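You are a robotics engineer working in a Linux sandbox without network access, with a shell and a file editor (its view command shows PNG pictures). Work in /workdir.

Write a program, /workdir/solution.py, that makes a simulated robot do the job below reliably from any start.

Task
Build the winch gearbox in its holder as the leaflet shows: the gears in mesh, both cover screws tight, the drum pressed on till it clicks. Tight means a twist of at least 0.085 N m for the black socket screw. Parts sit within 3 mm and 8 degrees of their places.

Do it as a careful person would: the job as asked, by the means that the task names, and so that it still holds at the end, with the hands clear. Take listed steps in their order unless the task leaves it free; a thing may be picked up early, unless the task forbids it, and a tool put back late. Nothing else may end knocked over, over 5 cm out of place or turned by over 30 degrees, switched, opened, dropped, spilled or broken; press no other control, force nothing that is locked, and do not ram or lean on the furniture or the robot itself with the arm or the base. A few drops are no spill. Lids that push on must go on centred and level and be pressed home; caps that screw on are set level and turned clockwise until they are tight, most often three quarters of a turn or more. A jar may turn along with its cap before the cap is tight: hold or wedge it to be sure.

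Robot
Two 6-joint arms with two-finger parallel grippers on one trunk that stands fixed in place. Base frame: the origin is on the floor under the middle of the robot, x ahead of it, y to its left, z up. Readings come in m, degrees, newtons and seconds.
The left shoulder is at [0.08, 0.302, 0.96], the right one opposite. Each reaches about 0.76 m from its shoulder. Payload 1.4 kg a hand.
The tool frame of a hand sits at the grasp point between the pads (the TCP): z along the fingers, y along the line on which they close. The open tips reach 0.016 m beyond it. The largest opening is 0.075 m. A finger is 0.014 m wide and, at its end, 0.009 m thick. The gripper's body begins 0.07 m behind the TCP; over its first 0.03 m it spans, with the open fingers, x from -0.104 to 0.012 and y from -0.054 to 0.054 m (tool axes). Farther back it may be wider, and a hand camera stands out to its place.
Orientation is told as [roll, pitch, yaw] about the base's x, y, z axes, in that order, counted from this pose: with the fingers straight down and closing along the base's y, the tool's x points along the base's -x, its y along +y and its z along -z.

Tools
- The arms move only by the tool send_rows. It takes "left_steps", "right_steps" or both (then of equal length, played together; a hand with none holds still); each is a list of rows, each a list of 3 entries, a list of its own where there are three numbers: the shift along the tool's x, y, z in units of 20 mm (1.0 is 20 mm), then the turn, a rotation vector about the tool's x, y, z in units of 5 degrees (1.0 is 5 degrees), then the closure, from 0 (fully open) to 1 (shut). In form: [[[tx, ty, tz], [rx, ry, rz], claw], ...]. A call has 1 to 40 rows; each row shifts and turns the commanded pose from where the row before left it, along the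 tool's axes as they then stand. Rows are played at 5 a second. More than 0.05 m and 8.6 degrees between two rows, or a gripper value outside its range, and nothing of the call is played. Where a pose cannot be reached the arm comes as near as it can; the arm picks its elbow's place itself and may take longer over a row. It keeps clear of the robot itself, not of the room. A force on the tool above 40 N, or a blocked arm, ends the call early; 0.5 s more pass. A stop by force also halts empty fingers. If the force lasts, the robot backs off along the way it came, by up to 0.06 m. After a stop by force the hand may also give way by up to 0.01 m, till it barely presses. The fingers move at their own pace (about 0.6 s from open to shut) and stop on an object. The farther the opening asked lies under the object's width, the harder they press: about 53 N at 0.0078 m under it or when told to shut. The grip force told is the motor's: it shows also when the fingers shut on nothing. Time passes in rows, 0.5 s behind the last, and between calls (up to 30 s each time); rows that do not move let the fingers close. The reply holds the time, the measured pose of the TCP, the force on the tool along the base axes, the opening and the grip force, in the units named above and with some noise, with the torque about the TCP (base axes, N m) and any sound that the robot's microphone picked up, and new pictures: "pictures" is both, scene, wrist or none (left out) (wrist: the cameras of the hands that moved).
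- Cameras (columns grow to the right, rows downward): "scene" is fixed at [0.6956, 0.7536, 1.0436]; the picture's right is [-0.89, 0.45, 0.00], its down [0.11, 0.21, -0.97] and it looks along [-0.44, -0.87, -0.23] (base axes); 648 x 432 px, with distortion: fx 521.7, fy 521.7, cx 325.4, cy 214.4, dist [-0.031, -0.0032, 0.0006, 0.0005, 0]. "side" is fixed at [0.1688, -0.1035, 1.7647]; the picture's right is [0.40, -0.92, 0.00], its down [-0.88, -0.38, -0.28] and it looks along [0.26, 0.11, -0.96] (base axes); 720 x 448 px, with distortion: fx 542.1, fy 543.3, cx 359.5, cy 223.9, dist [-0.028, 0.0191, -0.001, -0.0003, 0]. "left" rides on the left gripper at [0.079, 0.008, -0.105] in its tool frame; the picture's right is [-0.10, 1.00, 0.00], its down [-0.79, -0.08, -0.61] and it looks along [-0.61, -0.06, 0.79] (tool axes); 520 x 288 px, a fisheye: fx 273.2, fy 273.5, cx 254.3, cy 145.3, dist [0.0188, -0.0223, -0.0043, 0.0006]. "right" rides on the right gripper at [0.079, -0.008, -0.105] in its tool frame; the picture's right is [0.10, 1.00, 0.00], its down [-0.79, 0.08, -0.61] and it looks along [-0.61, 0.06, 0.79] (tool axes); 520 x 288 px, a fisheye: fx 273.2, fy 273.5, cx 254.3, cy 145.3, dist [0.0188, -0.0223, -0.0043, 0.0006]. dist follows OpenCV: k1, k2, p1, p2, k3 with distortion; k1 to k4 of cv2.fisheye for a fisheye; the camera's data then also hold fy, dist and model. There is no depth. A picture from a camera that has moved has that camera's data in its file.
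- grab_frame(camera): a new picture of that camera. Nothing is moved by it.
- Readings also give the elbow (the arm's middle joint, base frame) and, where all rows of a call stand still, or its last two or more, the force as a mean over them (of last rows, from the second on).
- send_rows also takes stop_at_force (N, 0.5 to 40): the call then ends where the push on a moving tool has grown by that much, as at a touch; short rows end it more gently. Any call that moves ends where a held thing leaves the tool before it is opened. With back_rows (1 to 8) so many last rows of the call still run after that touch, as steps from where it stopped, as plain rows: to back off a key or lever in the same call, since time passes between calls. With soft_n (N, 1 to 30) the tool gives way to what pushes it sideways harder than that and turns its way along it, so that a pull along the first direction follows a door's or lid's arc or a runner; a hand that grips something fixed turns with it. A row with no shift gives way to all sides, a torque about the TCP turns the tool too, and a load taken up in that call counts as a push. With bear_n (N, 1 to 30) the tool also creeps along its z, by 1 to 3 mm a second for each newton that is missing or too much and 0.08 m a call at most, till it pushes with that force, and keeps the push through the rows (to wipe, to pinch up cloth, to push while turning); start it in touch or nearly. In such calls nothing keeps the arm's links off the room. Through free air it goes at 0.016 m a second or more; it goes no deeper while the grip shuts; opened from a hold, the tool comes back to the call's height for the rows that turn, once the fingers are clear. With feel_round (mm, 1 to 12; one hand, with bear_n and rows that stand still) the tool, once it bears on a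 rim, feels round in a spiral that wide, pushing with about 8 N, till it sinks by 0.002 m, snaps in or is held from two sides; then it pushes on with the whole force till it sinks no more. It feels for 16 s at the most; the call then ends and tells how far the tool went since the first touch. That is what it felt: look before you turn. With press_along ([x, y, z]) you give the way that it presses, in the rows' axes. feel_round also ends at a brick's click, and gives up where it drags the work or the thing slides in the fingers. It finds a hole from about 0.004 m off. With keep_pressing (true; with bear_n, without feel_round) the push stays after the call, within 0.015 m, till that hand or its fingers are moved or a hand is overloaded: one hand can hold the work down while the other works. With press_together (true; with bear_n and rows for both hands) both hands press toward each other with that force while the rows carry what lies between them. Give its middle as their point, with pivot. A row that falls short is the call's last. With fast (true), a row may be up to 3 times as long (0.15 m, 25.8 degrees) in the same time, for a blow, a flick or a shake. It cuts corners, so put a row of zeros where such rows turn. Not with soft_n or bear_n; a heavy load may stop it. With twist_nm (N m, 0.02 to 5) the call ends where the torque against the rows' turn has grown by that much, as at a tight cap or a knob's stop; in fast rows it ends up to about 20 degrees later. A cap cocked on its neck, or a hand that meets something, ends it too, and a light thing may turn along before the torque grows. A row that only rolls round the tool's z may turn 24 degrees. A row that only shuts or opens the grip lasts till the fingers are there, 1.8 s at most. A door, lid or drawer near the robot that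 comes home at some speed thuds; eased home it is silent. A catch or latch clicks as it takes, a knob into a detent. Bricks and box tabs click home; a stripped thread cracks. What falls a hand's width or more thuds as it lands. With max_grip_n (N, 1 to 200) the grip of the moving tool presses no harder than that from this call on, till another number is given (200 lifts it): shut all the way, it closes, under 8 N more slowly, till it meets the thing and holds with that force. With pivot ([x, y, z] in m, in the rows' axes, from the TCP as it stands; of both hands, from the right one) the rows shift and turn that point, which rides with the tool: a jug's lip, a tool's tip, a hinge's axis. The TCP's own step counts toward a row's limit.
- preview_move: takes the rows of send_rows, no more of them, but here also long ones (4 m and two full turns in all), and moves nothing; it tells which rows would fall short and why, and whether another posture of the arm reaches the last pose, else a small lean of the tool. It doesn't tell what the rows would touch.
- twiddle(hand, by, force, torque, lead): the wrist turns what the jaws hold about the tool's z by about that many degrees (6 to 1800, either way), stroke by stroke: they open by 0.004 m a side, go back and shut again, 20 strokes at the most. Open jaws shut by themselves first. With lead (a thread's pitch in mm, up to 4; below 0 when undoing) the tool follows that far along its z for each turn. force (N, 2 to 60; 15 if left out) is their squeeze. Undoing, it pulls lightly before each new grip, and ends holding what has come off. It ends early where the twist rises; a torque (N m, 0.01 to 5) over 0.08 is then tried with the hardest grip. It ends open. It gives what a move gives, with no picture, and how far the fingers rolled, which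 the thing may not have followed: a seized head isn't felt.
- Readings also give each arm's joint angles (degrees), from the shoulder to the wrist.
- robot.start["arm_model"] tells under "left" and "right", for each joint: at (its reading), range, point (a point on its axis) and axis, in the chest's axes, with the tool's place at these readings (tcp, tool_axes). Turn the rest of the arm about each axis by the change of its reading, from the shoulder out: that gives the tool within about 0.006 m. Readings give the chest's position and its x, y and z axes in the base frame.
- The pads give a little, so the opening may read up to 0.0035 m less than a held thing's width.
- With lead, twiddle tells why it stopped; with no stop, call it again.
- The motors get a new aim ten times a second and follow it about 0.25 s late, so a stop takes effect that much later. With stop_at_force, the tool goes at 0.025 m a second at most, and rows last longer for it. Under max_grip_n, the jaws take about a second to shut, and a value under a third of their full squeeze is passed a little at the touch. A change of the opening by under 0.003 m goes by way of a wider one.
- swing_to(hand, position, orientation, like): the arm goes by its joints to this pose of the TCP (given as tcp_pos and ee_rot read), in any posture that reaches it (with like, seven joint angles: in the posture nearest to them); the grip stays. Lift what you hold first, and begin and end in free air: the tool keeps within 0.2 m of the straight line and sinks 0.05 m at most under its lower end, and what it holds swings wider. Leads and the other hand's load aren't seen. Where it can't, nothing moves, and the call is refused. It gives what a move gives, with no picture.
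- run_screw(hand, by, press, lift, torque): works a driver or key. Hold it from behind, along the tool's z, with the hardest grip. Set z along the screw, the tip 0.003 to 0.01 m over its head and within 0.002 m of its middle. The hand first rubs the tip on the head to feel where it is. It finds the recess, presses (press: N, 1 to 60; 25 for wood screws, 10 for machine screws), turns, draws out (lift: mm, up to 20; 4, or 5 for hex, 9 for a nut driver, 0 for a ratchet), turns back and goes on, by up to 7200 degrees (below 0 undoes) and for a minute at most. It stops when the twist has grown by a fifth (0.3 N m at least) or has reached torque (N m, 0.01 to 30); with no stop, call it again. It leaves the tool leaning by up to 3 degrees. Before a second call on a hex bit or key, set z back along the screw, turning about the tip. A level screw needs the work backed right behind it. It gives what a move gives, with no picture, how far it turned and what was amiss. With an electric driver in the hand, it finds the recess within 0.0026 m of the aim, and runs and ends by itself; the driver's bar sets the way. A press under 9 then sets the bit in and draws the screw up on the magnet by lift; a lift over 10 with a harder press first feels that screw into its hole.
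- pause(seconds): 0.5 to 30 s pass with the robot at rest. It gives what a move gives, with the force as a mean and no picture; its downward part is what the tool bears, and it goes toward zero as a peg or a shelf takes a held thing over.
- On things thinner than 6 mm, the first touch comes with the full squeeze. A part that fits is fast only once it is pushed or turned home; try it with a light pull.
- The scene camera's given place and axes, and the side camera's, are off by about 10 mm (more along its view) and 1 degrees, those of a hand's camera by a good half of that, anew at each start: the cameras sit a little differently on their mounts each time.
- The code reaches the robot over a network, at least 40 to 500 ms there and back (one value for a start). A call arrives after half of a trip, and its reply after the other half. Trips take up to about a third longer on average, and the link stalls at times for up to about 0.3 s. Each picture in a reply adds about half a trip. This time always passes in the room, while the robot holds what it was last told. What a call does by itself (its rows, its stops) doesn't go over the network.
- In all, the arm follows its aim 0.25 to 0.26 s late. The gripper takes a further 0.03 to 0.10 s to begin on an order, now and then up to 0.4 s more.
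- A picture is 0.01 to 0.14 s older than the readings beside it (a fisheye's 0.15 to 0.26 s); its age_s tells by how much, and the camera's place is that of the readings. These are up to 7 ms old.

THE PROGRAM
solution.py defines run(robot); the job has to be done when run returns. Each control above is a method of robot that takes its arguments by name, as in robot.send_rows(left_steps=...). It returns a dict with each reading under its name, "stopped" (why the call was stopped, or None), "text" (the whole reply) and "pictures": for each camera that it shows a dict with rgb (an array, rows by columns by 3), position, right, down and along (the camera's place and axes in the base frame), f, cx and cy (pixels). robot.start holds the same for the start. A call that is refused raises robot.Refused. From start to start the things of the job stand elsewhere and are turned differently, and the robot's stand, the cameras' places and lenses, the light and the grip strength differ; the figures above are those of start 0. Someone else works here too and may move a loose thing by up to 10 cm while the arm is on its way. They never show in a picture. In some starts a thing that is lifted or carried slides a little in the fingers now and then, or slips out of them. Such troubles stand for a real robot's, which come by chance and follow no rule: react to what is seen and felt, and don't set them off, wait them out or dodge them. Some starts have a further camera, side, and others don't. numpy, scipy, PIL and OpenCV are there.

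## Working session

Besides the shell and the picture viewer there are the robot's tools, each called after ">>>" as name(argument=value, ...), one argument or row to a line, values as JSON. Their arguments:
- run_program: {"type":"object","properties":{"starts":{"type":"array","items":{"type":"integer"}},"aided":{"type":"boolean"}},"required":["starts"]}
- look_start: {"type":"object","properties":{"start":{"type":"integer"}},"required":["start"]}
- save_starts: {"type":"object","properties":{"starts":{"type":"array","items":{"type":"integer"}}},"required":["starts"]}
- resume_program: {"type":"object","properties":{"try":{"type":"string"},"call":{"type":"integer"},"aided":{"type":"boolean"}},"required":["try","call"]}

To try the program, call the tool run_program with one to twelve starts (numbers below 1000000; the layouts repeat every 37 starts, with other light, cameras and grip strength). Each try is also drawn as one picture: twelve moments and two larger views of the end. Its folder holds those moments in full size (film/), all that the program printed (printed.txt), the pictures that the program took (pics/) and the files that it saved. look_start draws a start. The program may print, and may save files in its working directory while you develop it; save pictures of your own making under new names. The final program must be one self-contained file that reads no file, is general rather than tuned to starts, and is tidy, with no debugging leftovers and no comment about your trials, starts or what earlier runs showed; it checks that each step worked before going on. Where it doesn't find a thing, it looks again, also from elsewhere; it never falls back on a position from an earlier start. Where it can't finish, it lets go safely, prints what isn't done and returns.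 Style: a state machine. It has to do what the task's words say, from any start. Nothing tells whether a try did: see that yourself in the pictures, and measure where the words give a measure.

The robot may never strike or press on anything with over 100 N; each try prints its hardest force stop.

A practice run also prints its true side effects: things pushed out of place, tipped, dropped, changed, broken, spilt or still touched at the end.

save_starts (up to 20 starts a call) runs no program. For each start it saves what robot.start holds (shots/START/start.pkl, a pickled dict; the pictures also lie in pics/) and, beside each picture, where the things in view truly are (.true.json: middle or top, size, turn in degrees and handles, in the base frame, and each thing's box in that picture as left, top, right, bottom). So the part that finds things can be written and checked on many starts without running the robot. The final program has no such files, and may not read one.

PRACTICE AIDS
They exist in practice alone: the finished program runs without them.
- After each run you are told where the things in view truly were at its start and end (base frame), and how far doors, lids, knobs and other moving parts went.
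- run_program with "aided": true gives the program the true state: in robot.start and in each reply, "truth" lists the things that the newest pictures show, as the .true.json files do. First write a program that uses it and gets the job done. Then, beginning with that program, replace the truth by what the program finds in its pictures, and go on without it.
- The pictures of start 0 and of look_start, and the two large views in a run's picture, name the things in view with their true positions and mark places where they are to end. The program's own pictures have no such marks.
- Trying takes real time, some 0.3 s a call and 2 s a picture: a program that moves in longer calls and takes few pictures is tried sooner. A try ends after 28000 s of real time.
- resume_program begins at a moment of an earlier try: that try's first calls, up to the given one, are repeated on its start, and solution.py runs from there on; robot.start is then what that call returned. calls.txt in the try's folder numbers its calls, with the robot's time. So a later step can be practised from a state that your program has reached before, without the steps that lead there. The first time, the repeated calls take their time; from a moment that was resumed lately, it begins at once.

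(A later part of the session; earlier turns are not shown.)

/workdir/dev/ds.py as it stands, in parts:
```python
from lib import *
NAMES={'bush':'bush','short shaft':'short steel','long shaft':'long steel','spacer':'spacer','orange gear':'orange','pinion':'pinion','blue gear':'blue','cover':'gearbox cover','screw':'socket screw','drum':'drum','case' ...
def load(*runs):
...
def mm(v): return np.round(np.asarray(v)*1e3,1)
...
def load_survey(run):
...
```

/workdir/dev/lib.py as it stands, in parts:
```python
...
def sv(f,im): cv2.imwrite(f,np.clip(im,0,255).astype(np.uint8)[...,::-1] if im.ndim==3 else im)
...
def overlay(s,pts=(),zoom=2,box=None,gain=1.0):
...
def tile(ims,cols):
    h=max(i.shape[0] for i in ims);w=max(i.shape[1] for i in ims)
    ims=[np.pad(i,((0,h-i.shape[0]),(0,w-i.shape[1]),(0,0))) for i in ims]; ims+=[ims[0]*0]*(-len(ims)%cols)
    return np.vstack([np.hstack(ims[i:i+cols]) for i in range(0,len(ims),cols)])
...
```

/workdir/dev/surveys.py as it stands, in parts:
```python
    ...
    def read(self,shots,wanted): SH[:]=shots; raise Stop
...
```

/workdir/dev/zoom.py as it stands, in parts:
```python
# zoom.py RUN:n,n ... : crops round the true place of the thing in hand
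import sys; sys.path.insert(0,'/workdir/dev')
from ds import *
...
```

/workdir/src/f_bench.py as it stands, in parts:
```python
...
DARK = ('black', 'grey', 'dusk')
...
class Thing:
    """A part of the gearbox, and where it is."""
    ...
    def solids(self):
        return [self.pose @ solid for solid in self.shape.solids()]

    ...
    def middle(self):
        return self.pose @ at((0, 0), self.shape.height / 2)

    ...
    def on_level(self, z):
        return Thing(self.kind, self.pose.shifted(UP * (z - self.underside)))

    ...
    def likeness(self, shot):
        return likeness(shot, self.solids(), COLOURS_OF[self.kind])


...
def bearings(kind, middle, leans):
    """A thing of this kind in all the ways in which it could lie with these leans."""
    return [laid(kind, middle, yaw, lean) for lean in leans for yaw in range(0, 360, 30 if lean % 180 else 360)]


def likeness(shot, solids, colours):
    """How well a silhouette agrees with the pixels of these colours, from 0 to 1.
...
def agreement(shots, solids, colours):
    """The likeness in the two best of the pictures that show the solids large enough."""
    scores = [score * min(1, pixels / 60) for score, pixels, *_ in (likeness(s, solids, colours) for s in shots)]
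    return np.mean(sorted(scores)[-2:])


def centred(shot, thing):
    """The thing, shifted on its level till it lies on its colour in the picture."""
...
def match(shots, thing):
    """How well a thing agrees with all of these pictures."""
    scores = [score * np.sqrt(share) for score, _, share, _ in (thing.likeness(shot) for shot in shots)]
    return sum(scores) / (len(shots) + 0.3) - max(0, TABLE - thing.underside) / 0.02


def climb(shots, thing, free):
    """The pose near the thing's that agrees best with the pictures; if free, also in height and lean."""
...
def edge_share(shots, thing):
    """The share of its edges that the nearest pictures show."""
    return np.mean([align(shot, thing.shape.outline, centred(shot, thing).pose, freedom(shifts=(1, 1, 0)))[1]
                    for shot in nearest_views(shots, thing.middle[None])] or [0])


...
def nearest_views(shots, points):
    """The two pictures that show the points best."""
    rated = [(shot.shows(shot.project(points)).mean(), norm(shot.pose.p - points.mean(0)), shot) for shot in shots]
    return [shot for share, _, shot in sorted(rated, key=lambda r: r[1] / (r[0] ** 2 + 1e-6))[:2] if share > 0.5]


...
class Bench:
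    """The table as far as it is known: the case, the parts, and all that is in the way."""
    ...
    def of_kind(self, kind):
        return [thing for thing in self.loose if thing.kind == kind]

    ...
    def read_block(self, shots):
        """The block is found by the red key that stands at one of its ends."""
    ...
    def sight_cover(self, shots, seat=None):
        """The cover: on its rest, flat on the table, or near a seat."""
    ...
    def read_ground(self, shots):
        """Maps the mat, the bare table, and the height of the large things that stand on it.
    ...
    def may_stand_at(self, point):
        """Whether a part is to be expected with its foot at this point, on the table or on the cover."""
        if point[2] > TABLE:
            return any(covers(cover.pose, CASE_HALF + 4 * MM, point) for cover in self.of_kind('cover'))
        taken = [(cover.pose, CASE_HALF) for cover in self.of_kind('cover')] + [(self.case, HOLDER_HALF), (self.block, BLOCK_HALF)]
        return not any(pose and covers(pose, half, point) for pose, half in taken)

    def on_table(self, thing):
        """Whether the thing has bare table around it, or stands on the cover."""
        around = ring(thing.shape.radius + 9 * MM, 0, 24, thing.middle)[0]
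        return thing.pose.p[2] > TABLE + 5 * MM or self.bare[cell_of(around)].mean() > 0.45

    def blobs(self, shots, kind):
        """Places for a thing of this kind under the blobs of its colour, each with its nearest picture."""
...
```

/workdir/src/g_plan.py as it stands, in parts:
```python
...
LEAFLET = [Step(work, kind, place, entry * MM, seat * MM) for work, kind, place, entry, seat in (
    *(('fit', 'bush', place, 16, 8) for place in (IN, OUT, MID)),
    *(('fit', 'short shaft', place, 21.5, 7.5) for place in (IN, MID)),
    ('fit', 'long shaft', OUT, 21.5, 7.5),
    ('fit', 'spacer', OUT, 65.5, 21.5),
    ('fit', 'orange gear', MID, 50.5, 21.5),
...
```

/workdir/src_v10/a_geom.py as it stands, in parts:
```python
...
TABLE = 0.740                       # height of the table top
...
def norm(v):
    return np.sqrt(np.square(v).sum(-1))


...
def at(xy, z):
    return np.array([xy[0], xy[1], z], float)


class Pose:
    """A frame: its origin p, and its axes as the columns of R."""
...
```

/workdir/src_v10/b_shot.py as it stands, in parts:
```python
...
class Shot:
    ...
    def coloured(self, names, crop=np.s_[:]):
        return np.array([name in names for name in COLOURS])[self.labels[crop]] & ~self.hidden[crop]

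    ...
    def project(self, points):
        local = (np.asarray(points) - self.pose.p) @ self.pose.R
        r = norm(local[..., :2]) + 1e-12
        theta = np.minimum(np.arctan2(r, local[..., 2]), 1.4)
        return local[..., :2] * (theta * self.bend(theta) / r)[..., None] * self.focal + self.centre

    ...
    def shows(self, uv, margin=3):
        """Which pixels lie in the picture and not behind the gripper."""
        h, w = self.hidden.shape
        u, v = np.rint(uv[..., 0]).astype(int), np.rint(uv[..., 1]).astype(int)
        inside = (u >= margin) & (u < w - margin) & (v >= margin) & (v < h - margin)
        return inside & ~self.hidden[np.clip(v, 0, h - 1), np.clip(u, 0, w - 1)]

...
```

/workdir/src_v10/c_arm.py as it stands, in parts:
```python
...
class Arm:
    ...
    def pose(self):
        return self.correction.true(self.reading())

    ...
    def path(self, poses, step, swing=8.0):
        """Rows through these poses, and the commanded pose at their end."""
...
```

```bash
cd /workdir && sleep 100; cat /tmp/sv.out | tail -5; cat > dev/t_sv.py <<'EOF'
# t_sv.py RUN... : Bench.read on recorded surveys, against the truth
import sys,time,os; sys.path.insert(0,'/workdir/dev')
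from ds import *
import lib
WANT=[s.kind for s in LEAFLET if s.work=='fit']
for run in sys.argv[1:]:
    S,case,T=load_survey(run); B=Bench(); B.case=case; t0=time.time(); B.read(S,WANT); o=f'{run} {time.time()-t0:.0f}s'
    for th in B.loose:
        d,t=min(((norm((th.middle-t['centre'])[:2]),t) for t in T if 'cover' not in t['name'] or th.kind=='cover'),key=lambda x:x[0])
        if NAMES[th.kind] not in t['name'] or d>.008 or th.upright!=(t['tilt']<10): o+=f' | {th.kind} {th.lean:.0f} {mm(th.middle[:2])} is {t["name"][-12:]} {t["tilt"]} {d*1e3:.0f}'
    for k in set(WANT):
        if len(B.of_kind(k))<WANT.count(k): o+=' MISSING '+k
    print(o,flush=True)
    if os.environ.get('V'):
        for t in T:
            if 'spacer' in t['name'] or 'socket screw' in t['name']:
                P=t['centre']; o=f'     {t["name"][-6:]} {t["tilt"]} {mm(P)}'; V=[v for v in S if v.shows(v.project(P))]; N=nearest_views(S,P[None])
                o+=f' {len(V)} {[int(norm(v.pose.p-P)*1e3) for v in N]}'
                for k,lean in (('spacer',0),('screw',0),('screw',75)):
                    if not N: continue
                    z=TABLE if P[2]<.752 else TABLE+.016
                    st=[centred(N[0],th.on_level(z)) for th in bearings(k,P,[lean])]; g=max(st,key=lambda th:.8*edge_share(S,th)+.6*match(V,th))
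                    o+=f' | {k[:2]}{lean} e{edge_share(S,g):.2f} m{match(V,g):.2f} = {.8*edge_share(S,g)+.6*match(V,g):.2f}'
                    g=climb(N,g,False); o+=f' c{match(N,g)+edge_share(N,g):.2f}'
                print(o,flush=True)
EOF
R=$(cd v; ls sv_* | sed 's/sv_//;s/.pkl//'); echo $R | wc -w; (V=1 python3 dev/t_sv.py $(echo $R | cut -d' ' -f1-20) > /tmp/a.out 2>&1 & V=1 python3 dev/t_sv.py $(echo $R | cut -d' ' -f21-) > /tmp/b.out 2>&1; wait); cat /tmp/a.out /tmp/b.out
```

```text
043_start184 14

real	7m34.270s
user	7m35.402s
sys	0m5.903s
40
038_start15 10s
     spacer 0 [418.3 105.1 744. ] 6 [272, 272] | sp0 e0.59 m0.51 = 0.78 c1.12 | sc0 e0.55 m0.44 = 0.71 c1.19 | sc75 e0.46 m0.46 = 0.64 c1.04
      screw 0 [626.3  34.1 748. ] 5 [316, 337] | sp0 e0.28 m0.16 = 0.32 c0.63 | sc0 e0.56 m0.18 = 0.56 c0.94 | sc75 e0.45 m0.15 = 0.45 c0.84
      screw 0 [ 420.3 -226.9  748. ] 7 [257, 272] | sp0 e0.45 m0.27 = 0.53 c0.89 | sc0 e0.69 m0.46 = 0.83 c1.29 | sc75 e0.50 m0.23 = 0.54 c0.72
038_start25 11s | spacer 90 [418.  416.3] is black spacer 0 1
     spacer 0 [418.3 417.4 744. ] 3 [275, 298] | sp0 e0.51 m0.25 = 0.56 c0.77 | sc0 e0.72 m0.27 = 0.74 c1.11 | sc75 e0.38 m0.24 = 0.45 c0.64
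      screw 0 [568.3 -28.6 748. ] 7 [253, 283] | sp0 e0.31 m0.26 = 0.40 c0.75 | sc0 e0.60 m0.41 = 0.73 c1.11 | sc75 e0.40 m0.30 = 0.50 c0.83
      screw 0 [376.3 250.4 748. ] 5 [280, 289] | sp0 e0.52 m0.19 = 0.53 c0.88 | sc0 e0.68 m0.41 = 0.79 c1.20 | sc75 e0.38 m0.22 = 0.44 c0.64
038_start27 13s
     spacer 0 [ 229.2 -191.7  744. ] 6 [276, 311] | sp0 e0.66 m0.55 = 0.86 c1.24 | sc0 e0.42 m0.44 = 0.60 c0.99 | sc75 e0.44 m0.52 = 0.66 c0.98
      screw 0 [ 498.2 -161.7  764. ] 5 [269, 303] | sp0 e0.30 m0.70 = 0.65 c1.00 | sc0 e0.56 m0.83 = 0.95 c1.34 | sc75 e0.48 m0.63 = 0.76 c1.21
      screw 0 [ 296.2 -245.7  748. ] 5 [259, 259] | sp0 e0.48 m0.26 = 0.54 c0.91 | sc0 e0.76 m0.54 = 0.93 c1.36 | sc75 e0.38 m0.22 = 0.44 c0.64
038_start38 12s
     spacer 0 [304.3 257.2 744. ] 5 [258, 264] | sp0 e0.64 m0.55 = 0.85 c1.17 | sc0 e0.61 m0.42 = 0.74 c1.21 | sc75 e0.34 m0.44 = 0.54 c0.66
      screw 0 [579.3  88.2 748. ] 5 [274, 303] | sp0 e0.37 m0.11 = 0.36 c0.62 | sc0 e0.50 m0.13 = 0.48 c0.86 | sc75 e0.37 m0.12 = 0.37 c0.73
      screw 0 [266.3 -89.8 748. ] 6 [244, 294] | sp0 e0.41 m0.31 = 0.51 c0.87 | sc0 e0.80 m0.60 = 1.00 c1.45 | sc75 e0.45 m0.30 = 0.54 c0.71
038_start54 9s
     spacer 0 [580.3 135.4 744. ] 6 [259, 267] | sp0 e0.61 m0.45 = 0.76 c1.24 | sc0 e0.31 m0.37 = 0.47 c0.91 | sc75 e0.48 m0.42 = 0.64 c1.20
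      screw 0 [347.3  49.4 748. ] 7 [242, 254] | sp0 e0.55 m0.26 = 0.59 c0.88 | sc0 e0.58 m0.51 = 0.77 c1.05 | sc75 e0.43 m0.16 = 0.44 c0.60
      screw 0 [448.3  -0.6 748. ] 7 [257, 276] | sp0 e0.37 m0.18 = 0.40 c0.95 | sc0 e0.28 m0.28 = 0.39 c0.98 | sc75 e0.35 m0.18 = 0.39 c0.65
038_start58 9s
     spacer 0 [387.3 143.1 744. ] 4 [247, 250] | sp0 e0.60 m0.47 = 0.76 c1.15 | sc0 e0.45 m0.48 = 0.65 c1.15 | sc75 e0.40 m0.29 = 0.49 c0.64
      screw 0 [298.3 -41.9 748. ] 5 [262, 280] | sp0 e0.40 m0.22 = 0.45 c0.70 | sc0 e0.51 m0.46 = 0.68 c1.07 | sc75 e0.34 m0.23 = 0.41 c0.60
      screw 0 [591.3 228.1 748. ] 5 [270, 285] | sp0 e0.35 m0.27 = 0.45 c0.75 | sc0 e0.46 m0.35 = 0.58 c0.89 | sc75 e0.31 m0.21 = 0.38 c0.68
038_start65 9s MISSING orange gear
     spacer 0 [352.3 106.1 744. ] 6 [268, 272] | sp0 e0.62 m0.55 = 0.82 c1.17 | sc0 e0.31 m0.32 = 0.43 c0.79 | sc75 e0.49 m0.41 = 0.63 c0.86
      screw 0 [534.3 244.1 748. ] 5 [315, 320] | sp0 e0.42 m0.21 = 0.46 c0.89 | sc0 e0.65 m0.25 = 0.67 c1.18 | sc75 e0.49 m0.27 = 0.55 c1.06
      screw 0 [501.3 -33.9 748. ] 4 [277, 290] | sp0 e0.26 m0.23 = 0.35 c0.59 | sc0 e0.49 m0.38 = 0.62 c0.83 | sc75 e0.26 m0.27 = 0.37 c0.62
038_start72 10s
     spacer 0 [485.2 320.2 744. ] 6 [273, 292] | sp0 e0.63 m0.31 = 0.68 c1.10 | sc0 e0.43 m0.27 = 0.51 c0.95 | sc75 e0.43 m0.34 = 0.55 c0.96
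      screw 0 [216.2 -22.8 748. ] 5 [280, 285] | sp0 e0.22 m0.34 = 0.38 c0.74 | sc0 e0.32 m0.43 = 0.52 c0.97 | sc75 e0.36 m0.37 = 0.51 c0.86
      screw 0 [ 261.2 -120.8  748. ] 7 [255, 273] | sp0 e0.39 m0.26 = 0.47 c0.74 | sc0 e0.59 m0.44 = 0.73 c1.12 | sc75 e0.41 m0.20 = 0.45 c0.70
039_start22 10s | cover 0 [580.9 -35.8] is cover rest 0 4 | screw 0 [509.9  46.3] is socket screw 0 20
     spacer 0 [512.3 151.1 744. ] 7 [276, 276] | sp0 e0.45 m0.39 = 0.59 c0.86 | sc0 e0.27 m0.26 = 0.37 c0.77 | sc75 e0.44 m0.33 = 0.55 c0.85
      screw 0 [466.3 326.1 748. ] 7 [245, 265] | sp0 e0.45 m0.07 = 0.40 c0.40 | sc0 e0.42 m0.17 = 0.43 c0.65 | sc75 e0.43 m0.06 = 0.38 c0.47
      screw 0 [490.3  46.1 748. ] 7 [284, 285] | sp0 e0.28 m0.22 = 0.35 c0.55 | sc0 e0.39 m0.47 = 0.59 c0.68 | sc75 e0.39 m0.29 = 0.48 c0.61
039_start27 11s
     spacer 0 [ 229.2 -191.8  744. ] 6 [274, 311] | sp0 e0.71 m0.57 = 0.91 c1.35 | sc0 e0.44 m0.49 = 0.65 c1.00 | sc75 e0.53 m0.54 = 0.75 c1.11
      screw 0 [ 498.2 -161.8  764. ] 5 [269, 302] | sp0 e0.33 m0.72 = 0.69 c1.03 | sc0 e0.64 m0.82 = 1.00 c1.46 | sc75 e0.51 m0.64 = 0.80 c1.21
      screw 0 [ 296.2 -245.8  748. ] 6 [257, 259] | sp0 e0.54 m0.29 = 0.60 c0.96 | sc0 e0.72 m0.59 = 0.93 c1.36 | sc75 e0.42 m0.26 = 0.49 c0.74
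039_start33 12s
     spacer 0 [460.2 -96.9 744. ] 7 [270, 287] | sp0 e0.53 m0.49 = 0.72 c1.05 | sc0 e0.47 m0.39 = 0.61 c1.12 | sc75 e0.47 m0.42 = 0.62 c0.92
      screw 0 [493.2 220.1 748. ] 6 [291, 294] | sp0 e0.51 m0.24 = 0.55 c0.84 | sc0 e0.66 m0.41 = 0.77 c1.22 | sc75 e0.53 m0.24 = 0.57 c0.68
      screw 0 [ 390.2 -187.9  748. ] 8 [254, 258] | sp0 e0.45 m0.30 = 0.54 c0.83 | sc0 e0.53 m0.57 = 0.76 c1.15 | sc75 e0.36 m0.24 = 0.43 c0.60
039_start34 9s
     spacer 0 [277.3 369.2 744. ] 6 [272, 278] | sp0 e0.72 m0.34 = 0.78 c1.19 | sc0 e0.60 m0.25 = 0.63 c1.03 | sc75 e0.52 m0.36 = 0.63 c0.99
      screw 0 [286.3 268.2 748. ] 7 [246, 275] | sp0 e0.61 m0.37 = 0.71 c1.16 | sc0 e0.83 m0.62 = 1.04 c1.55 | sc75 e0.55 m0.31 = 0.62 c1.02
      screw 0 [499.3 217.2 748. ] 3 [274, 277] | sp0 e0.42 m0.37 = 0.56 c0.95 | sc0 e0.72 m0.50 = 0.88 c1.33 | sc75 e0.44 m0.26 = 0.50 c0.82
039_start38 12s
     spacer 0 [304.3 257.2 744. ] 6 [258, 264] | sp0 e0.67 m0.57 = 0.88 c1.21 | sc0 e0.59 m0.46 = 0.75 c1.24 | sc75 e0.35 m0.45 = 0.55 c0.69
      screw 0 [579.3  88.2 748. ] 5 [274, 303] | sp0 e0.29 m0.11 = 0.30 c0.75 | sc0 e0.50 m0.15 = 0.49 c0.87 | sc75 e0.51 m0.13 = 0.49 c0.66
      screw 0 [266.3 -89.8 748. ] 6 [243, 294] | sp0 e0.44 m0.32 = 0.54 c0.96 | sc0 e0.69 m0.62 = 0.92 c1.36 | sc75 e0.40 m0.30 = 0.50 c0.81
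039_start54 11s
     spacer 0 [580.3 135.4 744. ] 6 [259, 264] | sp0 e0.58 m0.44 = 0.73 c1.18 | sc0 e0.40 m0.37 = 0.54 c1.04 | sc75 e0.39 m0.44 = 0.58 c1.11
      screw 0 [347.3  49.4 748. ] 7 [242, 254] | sp0 e0.42 m0.27 = 0.50 c0.82 | sc0 e0.63 m0.53 = 0.82 c1.27 | sc75 e0.38 m0.20 = 0.43 c0.60
      screw 0 [448.3  -0.6 748. ] 6 [258, 276] | sp0 e0.31 m0.20 = 0.37 c0.91 | sc0 e0.36 m0.35 = 0.50 c1.01 | sc75 e0.37 m0.20 = 0.41 c0.76
039_start65 11s
     spacer 0 [352.3 106.2 744. ] 9 [268, 272] | sp0 e0.58 m0.49 = 0.76 c1.16 | sc0 e0.23 m0.28 = 0.35 c0.71 | sc75 e0.38 m0.46 = 0.58 c0.93
      screw 0 [534.3 244.2 748. ] 5 [315, 320] | sp0 e0.42 m0.18 = 0.45 c0.83 | sc0 e0.65 m0.21 = 0.64 c1.07 | sc75 e0.43 m0.24 = 0.49 c0.87
      screw 0 [501.3 -33.8 748. ] 4 [277, 290] | sp0 e0.25 m0.24 = 0.35 c0.66 | sc0 e0.42 m0.40 = 0.57 c0.87 | sc75 e0.29 m0.24 = 0.38 c0.66
039_start72 11s
     spacer 0 [485.2 320.2 744. ] 6 [273, 292] | sp0 e0.56 m0.31 = 0.64 c1.05 | sc0 e0.40 m0.25 = 0.47 c0.91 | sc75 e0.46 m0.36 = 0.59 c1.00
      screw 0 [216.2 -22.8 748. ] 6 [268, 286] | sp0 e0.20 m0.41 = 0.41 c0.75 | sc0 e0.26 m0.53 = 0.53 c0.90 | sc75 e0.36 m0.41 = 0.54 c0.96
      screw 0 [ 261.2 -120.8  748. ] 7 [257, 275] | sp0 e0.49 m0.26 = 0.55 c0.79 | sc0 e0.68 m0.45 = 0.81 c1.11 | sc75 e0.33 m0.22 = 0.40 c0.59
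041_start12 12s
     spacer 0 [480.3 230.3 744. ] 6 [241, 283] | sp0 e0.45 m0.37 = 0.58 c1.06 | sc0 e0.30 m0.35 = 0.45 c0.95 | sc75 e0.44 m0.27 = 0.51 c0.82
      screw 0 [559.3 153.3 748. ] 3 [269, 276] | sp0 e0.23 m0.30 = 0.37 c0.72 | sc0 e0.46 m0.40 = 0.61 c0.96 | sc75 e0.33 m0.31 = 0.45 c0.70
      screw 0 [ 601.3 -146.7  748. ] 3 [306, 308] | sp0 e0.38 m0.20 = 0.43 c0.59 | sc0 e0.42 m0.25 = 0.48 c0.77 | sc75 e0.31 m0.26 = 0.40 c0.66
041_start14 13s
     spacer 0 [308.2  40.2 744. ] 7 [264, 287] | sp0 e0.68 m0.52 = 0.85 c1.26 | sc0 e0.29 m0.40 = 0.47 c0.91 | sc75 e0.43 m0.33 = 0.55 c0.75
      screw 0 [447.2  16.2 748. ] 9 [255, 280] | sp0 e0.56 m0.26 = 0.60 c0.87 | sc0 e0.79 m0.51 = 0.94 c1.35 | sc75 e0.48 m0.22 = 0.52 c0.70
      screw 0 [560.2 287.2 748. ] 7 [271, 287] | sp0 e0.40 m0.32 = 0.51 c0.99 | sc0 e0.68 m0.43 = 0.81 c1.27 | sc75 e0.43 m0.33 = 0.55 c0.91
041_start19 12s
     spacer 0 [610.2 195.2 744. ] 4 [284, 294] | sp0 e0.41 m0.43 = 0.59 c1.00 | sc0 e0.32 m0.32 = 0.45 c0.90 | sc75 e0.44 m0.48 = 0.64 c1.20
      screw 0 [356.2 144.2 748. ] 6 [242, 246] | sp0 e0.59 m0.25 = 0.62 c0.96 | sc0 e0.67 m0.52 = 0.85 c1.36 | sc75 e0.45 m0.18 = 0.46 c0.61
      screw 0 [ 471.2 -110.8  748. ] 3 [301, 328] | sp0 e0.24 m0.23 = 0.33 c0.61 | sc0 e0.56 m0.42 = 0.70 c1.02 | sc75 e0.44 m0.16 = 0.45 c0.71
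041_start20 9s
     spacer 0 [554.2   8.2 744. ] 5 [330, 365] | sp0 e0.56 m0.31 = 0.64 c0.90 | sc0 e0.15 m0.19 = 0.23 c0.57 | sc75 e0.51 m0.39 = 0.64 c1.12
      screw 0 [217.2 114.2 748. ] 6 [253, 306] | sp0 e0.37 m0.23 = 0.44 c0.73 | sc0 e0.63 m0.49 = 0.80 c1.13 | sc75 e0.39 m0.24 = 0.46 c0.66
      screw 0 [373.2  24.2 748. ] 9 [263, 265] | sp0 e0.43 m0.26 = 0.50 c0.51 | sc0 e0.74 m0.54 = 0.91 c1.43 | sc75 e0.39 m0.28 = 0.47 c0.94
041_start24 11s
     spacer 0 [559.3 265.2 744. ] 4 [273, 294] | sp0 e0.71 m0.51 = 0.87 c1.32 | sc0 e0.32 m0.38 = 0.49 c0.87 | sc75 e0.50 m0.51 = 0.71 c1.25
      screw 0 [564.3  14.2 748. ] 4 [338, 369] | sp0 e0.31 m0.32 = 0.44 c0.71 | sc0 e0.66 m0.32 = 0.72 c1.17 | sc75 e0.35 m0.43 = 0.54 c1.02
      screw 0 [566.3 166.2 748. ] 4 [281, 292] | sp0 e0.36 m0.22 = 0.41 c0.85 | sc0 e0.75 m0.29 = 0.77 c1.28 | sc75 e0.43 m0.19 = 0.46 c0.93
041_start26 9s
     spacer 0 [403.1 202.2 744. ] 7 [264, 282] | sp0 e0.74 m0.50 = 0.89 c1.31 | sc0 e0.49 m0.42 = 0.64 c1.15 | sc75 e0.50 m0.50 = 0.70 c0.85
      screw 0 [ 306.1 -150.8  748. ] 6 [275, 294] | sp0 e0.59 m0.30 = 0.65 c0.98 | sc0 e0.58 m0.60 = 0.82 c1.43 | sc75 e0.65 m0.17 = 0.63 c0.77
      screw 0 [ 518.1 -212.8  748. ] 7 [259, 265] | sp0 e0.50 m0.32 = 0.59 c1.04 | sc0 e0.76 m0.46 = 0.88 c1.43 | sc75 e0.47 m0.25 = 0.52 c0.82
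041_start29 10s | screw 0 [264.1 266.3] is black spacer 0 3 | spacer 0 [276.5 -90.1] is socket screw 0 2
     spacer 0 [263.2 269.3 744. ] 5 [267, 269] | sp0 e0.48 m0.29 = 0.56 c0.82 | sc0 e0.66 m0.26 = 0.69 c0.99 | sc75 e0.34 m0.26 = 0.42 c0.51
      screw 0 [265.2 111.3 748. ] 6 [269, 300] | sp0 e0.39 m0.23 = 0.45 c0.78 | sc0 e0.53 m0.47 = 0.71 c1.08 | sc75 e0.38 m0.20 = 0.43 c0.69
      screw 0 [274.2 -89.7 748. ] 6 [261, 293] | sp0 e0.38 m0.23 = 0.44 c0.75 | sc0 e0.37 m0.46 = 0.57 c0.88 | sc75 e0.43 m0.24 = 0.49 c0.67
041_start6 11s
     spacer 0 [306.2  38.1 744. ] 7 [254, 264] | sp0 e0.73 m0.56 = 0.92 c1.38 | sc0 e0.64 m0.52 = 0.83 c1.39 | sc75 e0.38 m0.48 = 0.59 c0.79
      screw 0 [ 410.2 -185.9  748. ] 6 [265, 282] | sp0 e0.43 m0.27 = 0.51 c0.87 | sc0 e0.62 m0.47 = 0.78 c1.18 | sc75 e0.32 m0.26 = 0.41 c0.78
      screw 0 [523.2 171.1 748. ] 5 [282, 295] | sp0 e0.42 m0.18 = 0.45 c0.77 | sc0 e0.80 m0.23 = 0.78 c1.22 | sc75 e0.42 m0.22 = 0.47 c0.84
042_start30 9s
     spacer 0 [426.2 170.1 744. ] 7 [254, 267] | sp0 e0.73 m0.44 = 0.85 c1.34 | sc0 e0.32 m0.38 = 0.49 c0.98 | sc75 e0.52 m0.37 = 0.64 c0.95
      screw 0 [295.2 282.1 748. ] 6 [253, 260] | sp0 e0.35 m0.16 = 0.38 c0.66 | sc0 e0.71 m0.31 = 0.76 c1.17 | sc75 e0.35 m0.15 = 0.37 c0.58
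      screw 0 [521.2 282.1 748. ] 7 [242, 258] | sp0 e0.37 m0.14 = 0.38 c0.58 | sc0 e0.62 m0.22 = 0.63 c0.98 | sc75 e0.36 m0.16 = 0.38 c0.57
042_start31 11s | screw 0 [454.6 280.9] is black spacer 0 2 | spacer 0 [488.3 393.7] is ddress label 0 9
     spacer 0 [455.2 279.1 744. ] 7 [264, 295] | sp0 e0.61 m0.30 = 0.67 c1.05 | sc0 e0.63 m0.24 = 0.65 c1.12 | sc75 e0.44 m0.25 = 0.50 c0.80
      screw 0 [615.2  11.1 748. ] 5 [327, 358] | sp0 e0.31 m0.20 = 0.37 c0.61 | sc0 e0.46 m0.30 = 0.55 c0.77 | sc75 e0.46 m0.20 = 0.49 c0.61
      screw 0 [432.2  41.1 748. ] 7 [265, 276] | sp0 e0.40 m0.35 = 0.53 c0.73 | sc0 e0.68 m0.61 = 0.90 c1.30 | sc75 e0.36 m0.34 = 0.49 c0.65
042_start32 9s | spacer 0 [437.8 400.7] is ddress label 0 50
     spacer 0 [595.3  88.2 744. ] 6 [346, 355] | sp0 e0.55 m0.15 = 0.53 c0.78 | sc0 e0.44 m0.09 = 0.41 c0.53 | sc75 e0.54 m0.19 = 0.55 c0.61
      screw 0 [437.3 -57.8 748. ] 5 [283, 333] | sp0 e0.43 m0.20 = 0.46 c0.82 | sc0 e0.64 m0.50 = 0.82 c1.22 | sc75 e0.48 m0.21 = 0.51 c0.93
      screw 0 [ 451.3 -151.8  748. ] 7 [230, 281] | sp0 e0.50 m0.28 = 0.57 c0.92 | sc0 e0.71 m0.47 = 0.85 c1.31 | sc75 e0.49 m0.22 = 0.52 c0.68
042_start36 9s
     spacer 0 [593.3  67.1 744. ] 4 [312, 321] | sp0 e0.72 m0.45 = 0.85 c1.22 | sc0 e0.41 m0.27 = 0.49 c0.89 | sc75 e0.49 m0.46 = 0.67 c1.19
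      screw 0 [ 561.3 -230.9  748. ] 5 [277, 287] | sp0 e0.43 m0.29 = 0.51 c0.88 | sc0 e0.71 m0.42 = 0.82 c1.28 | sc75 e0.46 m0.31 = 0.55 c0.96
      screw 0 [453.3 241.1 748. ] 8 [253, 272] | sp0 e0.49 m0.17 = 0.49 c0.75 | sc0 e0.80 m0.25 = 0.79 c1.19 | sc75 e0.35 m0.17 = 0.38 c0.51
043_start149 10s
     spacer 0 [304.3 257.2 744. ] 6 [270, 278] | sp0 e0.63 m0.43 = 0.77 c1.17 | sc0 e0.57 m0.33 = 0.65 c1.19 | sc75 e0.40 m0.34 = 0.52 c0.82
      screw 0 [579.3  88.2 748. ] 4 [286, 312] | sp0 e0.33 m0.11 = 0.33 c0.60 | sc0 e0.42 m0.15 = 0.43 c0.71 | sc75 e0.38 m0.14 = 0.39 c0.65
      screw 0 [266.3 -89.8 748. ] 6 [258, 303] | sp0 e0.36 m0.29 = 0.47 c0.74 | sc0 e0.37 m0.51 = 0.60 c0.90 | sc75 e0.27 m0.24 = 0.36 c0.59
043_start154 12s
     spacer 0 [306.2  38.2 744. ] 5 [241, 246] | sp0 e0.92 m0.70 = 1.15 c1.63 | sc0 e0.57 m0.58 = 0.80 c1.36 | sc75 e0.40 m0.51 = 0.62 c0.78
      screw 0 [ 410.2 -185.8  748. ] 6 [253, 273] | sp0 e0.31 m0.31 = 0.44 c0.80 | sc0 e0.65 m0.55 = 0.85 c1.25 | sc75 e0.36 m0.31 = 0.47 c0.75
      screw 0 [523.2 171.2 748. ] 6 [260, 275] | sp0 e0.44 m0.27 = 0.52 c0.89 | sc0 e0.71 m0.37 = 0.79 c1.28 | sc75 e0.50 m0.29 = 0.57 c0.89
043_start160 11s
     spacer 0 [480.2 229.2 744. ] 6 [240, 281] | sp0 e0.50 m0.48 = 0.69 c1.17 | sc0 e0.33 m0.44 = 0.53 c1.04 | sc75 e0.40 m0.35 = 0.53 c0.97
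      screw 0 [559.2 153.2 748. ] 3 [265, 275] | sp0 e0.34 m0.31 = 0.45 c0.83 | sc0 e0.54 m0.51 = 0.73 c1.09 | sc75 e0.31 m0.35 = 0.46 c0.79
      screw 0 [ 601.2 -146.8  748. ] 3 [316, 322] | sp0 e0.36 m0.33 = 0.48 c0.89 | sc0 e0.69 m0.43 = 0.81 c1.21 | sc75 e0.41 m0.42 = 0.58 c0.93
043_start162 12s
     spacer 0 [308.2  40.2 744. ] 6 [269, 289] | sp0 e0.73 m0.60 = 0.94 c1.32 | sc0 e0.56 m0.49 = 0.74 c1.19 | sc75 e0.35 m0.54 = 0.60 c0.87
      screw 0 [447.2  16.2 748. ] 5 [285, 294] | sp0 e0.43 m0.27 = 0.50 c0.86 | sc0 e0.57 m0.56 = 0.79 c1.14 | sc75 e0.49 m0.30 = 0.57 c0.81
      screw 0 [560.2 287.2 748. ] 6 [273, 288] | sp0 e0.35 m0.33 = 0.48 c0.89 | sc0 e0.70 m0.46 = 0.84 c1.33 | sc75 e0.40 m0.36 = 0.54 c0.87
043_start168 13s
     spacer 0 [554.2   8.2 744. ] 5 [324, 360] | sp0 e0.65 m0.37 = 0.74 c1.12 | sc0 e0.41 m0.24 = 0.47 c0.85 | sc75 e0.55 m0.45 = 0.71 c1.19
      screw 0 [217.2 114.2 748. ] 6 [262, 300] | sp0 e0.39 m0.25 = 0.46 c0.75 | sc0 e0.85 m0.52 = 0.99 c1.39 | sc75 e0.40 m0.20 = 0.45 c0.69
      screw 0 [373.2  24.2 748. ] 8 [273, 275] | sp0 e0.55 m0.27 = 0.60 c0.88 | sc0 e0.69 m0.54 = 0.87 c1.34 | sc75 e0.69 m0.19 = 0.66 c0.71
043_start172 13s | screw 75 [561.6 264.8] is black spacer 0 2 | spacer 90 [570.5 165.5] is socket screw 0 4
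     spacer 0 [559.3 265.2 744. ] 4 [297, 312] | sp0 e0.37 m0.31 = 0.48 c0.80 | sc0 e0.26 m0.30 = 0.38 c0.72 | sc75 e0.46 m0.38 = 0.60 c1.12
      screw 0 [564.3  14.2 748. ] 6 [319, 355] | sp0 e0.25 m0.20 = 0.32 c0.59 | sc0 e0.53 m0.24 = 0.57 c0.92 | sc75 e0.31 m0.20 = 0.37 c0.63
      screw 0 [566.3 166.2 748. ] 3 [305, 312] | sp0 e0.20 m0.22 = 0.29 c0.53 | sc0 e0.50 m0.23 = 0.54 c0.81 | sc75 e0.27 m0.26 = 0.37 c0.58
043_start176 10s
     spacer 0 [352.3 106.2 744. ] 9 [269, 285] | sp0 e0.49 m0.41 = 0.64 c1.05 | sc0 e0.28 m0.27 = 0.39 c0.76 | sc75 e0.37 m0.37 = 0.52 c0.80
      screw 0 [534.3 244.2 748. ] 4 [313, 319] | sp0 e0.29 m0.19 = 0.35 c0.59 | sc0 e0.41 m0.22 = 0.46 c0.75 | sc75 e0.39 m0.22 = 0.45 c0.80
      screw 0 [501.3 -33.8 748. ] 3 [290, 297] | sp0 e0.34 m0.26 = 0.43 c0.69 | sc0 e0.58 m0.35 = 0.67 c1.08 | sc75 e0.39 m0.29 = 0.49 c0.80
043_start178 11s
     spacer 0 [426.2 170.3 744. ] 6 [262, 271] | sp0 e0.75 m0.52 = 0.91 c1.38 | sc0 e0.48 m0.41 = 0.63 c1.07 | sc75 e0.48 m0.42 = 0.64 c1.06
      screw 0 [295.2 282.3 748. ] 5 [259, 265] | sp0 e0.56 m0.17 = 0.55 c0.79 | sc0 e0.71 m0.33 = 0.76 c1.19 | sc75 e0.46 m0.11 = 0.43 c0.68
      screw 0 [521.2 282.3 748. ] 6 [250, 264] | sp0 e0.39 m0.16 = 0.40 c0.67 | sc0 e0.75 m0.23 = 0.74 c1.12 | sc75 e0.37 m0.16 = 0.40 c0.68
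043_start179 13s | screw 0 [454.6 280.5] is black spacer 0 1 | spacer 0 [374.2  67.3] is socket screw 0 64
     spacer 0 [455.3 279.2 744. ] 8 [262, 293] | sp0 e0.53 m0.19 = 0.54 c0.90 | sc0 e0.60 m0.17 = 0.58 c1.01 | sc75 e0.34 m0.19 = 0.38 c0.71
      screw 0 [615.3  11.2 748. ] 5 [321, 353] | sp0 e0.33 m0.17 = 0.36 c0.62 | sc0 e0.47 m0.25 = 0.53 c0.81 | sc75 e0.40 m0.21 = 0.45 c0.80
      screw 0 [432.3  41.2 748. ] 7 [262, 293] | sp0 e0.37 m0.28 = 0.47 c0.74 | sc0 e0.57 m0.45 = 0.73 c1.05 | sc75 e0.34 m0.28 = 0.43 c0.56
043_start180 14s | spacer 90 [592.7  88.5] is black spacer 0 3
     spacer 0 [595.2  88.2 744. ] 6 [349, 373] | sp0 e0.63 m0.14 = 0.59 c0.80 | sc0 e0.45 m0.10 = 0.42 c0.61 | sc75 e0.58 m0.21 = 0.59 c0.89
      screw 0 [437.2 -57.8 748. ] 5 [240, 305] | sp0 e0.43 m0.26 = 0.50 c0.78 | sc0 e0.72 m0.42 = 0.83 c1.28 | sc75 e0.46 m0.18 = 0.48 c0.81
      screw 0 [ 451.2 -151.8  748. ] 6 [248, 301] | sp0 e0.31 m0.24 = 0.40 c0.67 | sc0 e0.61 m0.37 = 0.71 c1.02 | sc75 e0.39 m0.17 = 0.41 c0.67
043_start183 11s
     spacer 0 [485.3 320.2 744. ] 6 [275, 292] | sp0 e0.56 m0.36 = 0.66 c1.02 | sc0 e0.62 m0.29 = 0.67 c0.93 | sc75 e0.45 m0.41 = 0.61 c0.99
      screw 0 [216.3 -22.8 748. ] 6 [255, 289] | sp0 e0.44 m0.44 = 0.61 c0.97 | sc0 e0.34 m0.45 = 0.54 c0.96 | sc75 e0.34 m0.40 = 0.51 c0.74
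      screw 0 [ 261.3 -120.8  748. ] 6 [243, 276] | sp0 e0.51 m0.29 = 0.58 c0.98 | sc0 e0.65 m0.51 = 0.83 c1.21 | sc75 e0.59 m0.18 = 0.58 c0.70
043_start184 8s
      screw 0 [ 581.2 -230.8  748. ] 5 [264, 273] | sp0 e0.43 m0.33 = 0.54 c0.88 | sc0 e0.69 m0.47 = 0.84 c1.24 | sc75 e0.41 m0.30 = 0.50 c0.88
      screw 0 [473.2 241.2 748. ] 7 [243, 284] | sp0 e0.35 m0.08 = 0.32 c0.58 | sc0 e0.63 m0.19 = 0.62 c1.12 | sc75 e0.34 m0.09 = 0.33 c0.52
     spacer 0 [613.2  67.2 744. ] 5 [280, 297] | sp0 e0.63 m0.42 = 0.76 c1.18 | sc0 e0.31 m0.26 = 0.40 c0.80 | sc75 e0.45 m0.46 = 0.64 c1.17
```

```bash
cd /workdir && cat > /tmp/q.py <<'EOF'
import sys,time,os; sys.path.insert(0,'/workdir/dev')
from ds import *
import lib
WANT=[s.kind for s in LEAFLET if s.work=='fit']; ims=[]
for run,P in (('042_start32',(.5953,.0882,.744)),('043_start180',(.5953,.0882,.744)),('043_start179',(.6153,.0112,.748)),('043_start149',(.5793,.0882,.748))):
    S,case,T=load_survey(run); B=Bench(); B.case=case; B.read_ground(S); B.read_block(S); B.loose=B.sight_cover(S); P=np.array(P)
    print(run,[ (mm(t.pose.p[:2]),round(centred(s,t).likeness(s)[0],2),round(agreement(S,centred(s,t).solids(),DARK),2)) for t,s in B.blobs(S,'spacer') if norm(t.middle-P)<.02], B.on_table(Thing('spacer',Pose(at(P,TABLE)))), B.may_stand_at(at(P,TABLE)))
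    V=sorted([v for v in S if v.shows(v.project(P))],key=lambda v:norm(v.pose.p-P))[:4]
    for v in (V+V)[:4]:
        c=v.project(P); ims.append(overlay(v,[],4,(c[0]-25,c[1]-18,c[0]+25,c[1]+18)))
        w=copy.copy(v); w.rgb=np.float32(v.coloured(DARK)[...,None]*[255,255,255]); ims.append(overlay(w,[],4,(c[0]-25,c[1]-18,c[0]+25,c[1]+18)))
sv('/workdir/v/a.png',tile(ims,8))
EOF
python3 /tmp/q.py; grep -E "TROUBLE|   case|found" runs/042_start32/log.txt | cut -c1-400 | head
```

```text
042_start32 [(array([596.3,  87.6]), np.float64(0.21), np.float64(0.2)), (array([596. ,  87.7]), np.float64(0.2), np.float64(0.2))] True True
043_start180 [(array([595.6,  88. ]), np.float64(0.21), np.float64(0.21)), (array([595.6,  87.9]), np.float64(0.21), np.float64(0.2))] True True
043_start179 [(array([619.8,   6.2]), np.float64(0.45), np.float64(0.36)), (array([619.7,  17.2]), np.float64(0.17), np.float64(0.21)), (array([622.2,   7. ]), np.float64(0.28), np.float64(0.31))] True True
043_start149 [(array([583.4,  86.8]), np.float64(0.6), np.float64(0.37)), (array([586.7,  86.1]), np.float64(0.15), np.float64(0.23))] True True
  35   89.6    case [320.3  60.2 740. ] -0.06 block [497.5 193.4 740. ] cover [493   4 750] long shaft [499 210 748] short shaft [506 278 748] short shaft [503 244 748] blue gear [ 496 -140  740] orange gear [216  35 740] drum [236 150 740] pinion [352 210 740] bush [376 251 740] bush [289 282 740] bush [270 209 740] screw [ 451 -152  740] screw [437 -58 740] spacer [438 401 740]
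 102  244.2 !! TROUBLE dropped on purpose
 109  265.0    found short shaft [351.7 152.4 743. ] 90 90 ([0.359, 0.143, 0.746], 98, 172.0) examine
 113  275.5    found short shaft [350.5 148.4 743. ] 87 90 ([0.359, 0.143, 0.746], 98, 172.0) choose
 148  384.6    found short shaft [397.7  15.4 743. ] -30 90 ([0.407, 0.005, 0.743], 90, -120.0) choose
 163  444.2    found short shaft [402.2  17.1 743. ] -45 90 ([0.412, 0.007, 0.743], 90, -135.0) choose
 178  506.9    found short shaft [404.5  15.8 743. ] -46 90 ([0.413, 0.007, 0.743], 90, -135.0) choose
 193  568.6    found short shaft [404.3  16.6 743. ] -45 90 ([0.412, 0.008, 0.743], 90, -135.0) choose
 208  627.4    found short shaft [403.9  16.4 743. ] -45 90 ([0.412, 0.008, 0.743], 90, -135.0) choose
 223  679.9    found short shaft [401.8  18.1 743. ] -47 90 ([0.411, 0.008, 0.743], 90, -135.0) choose
```

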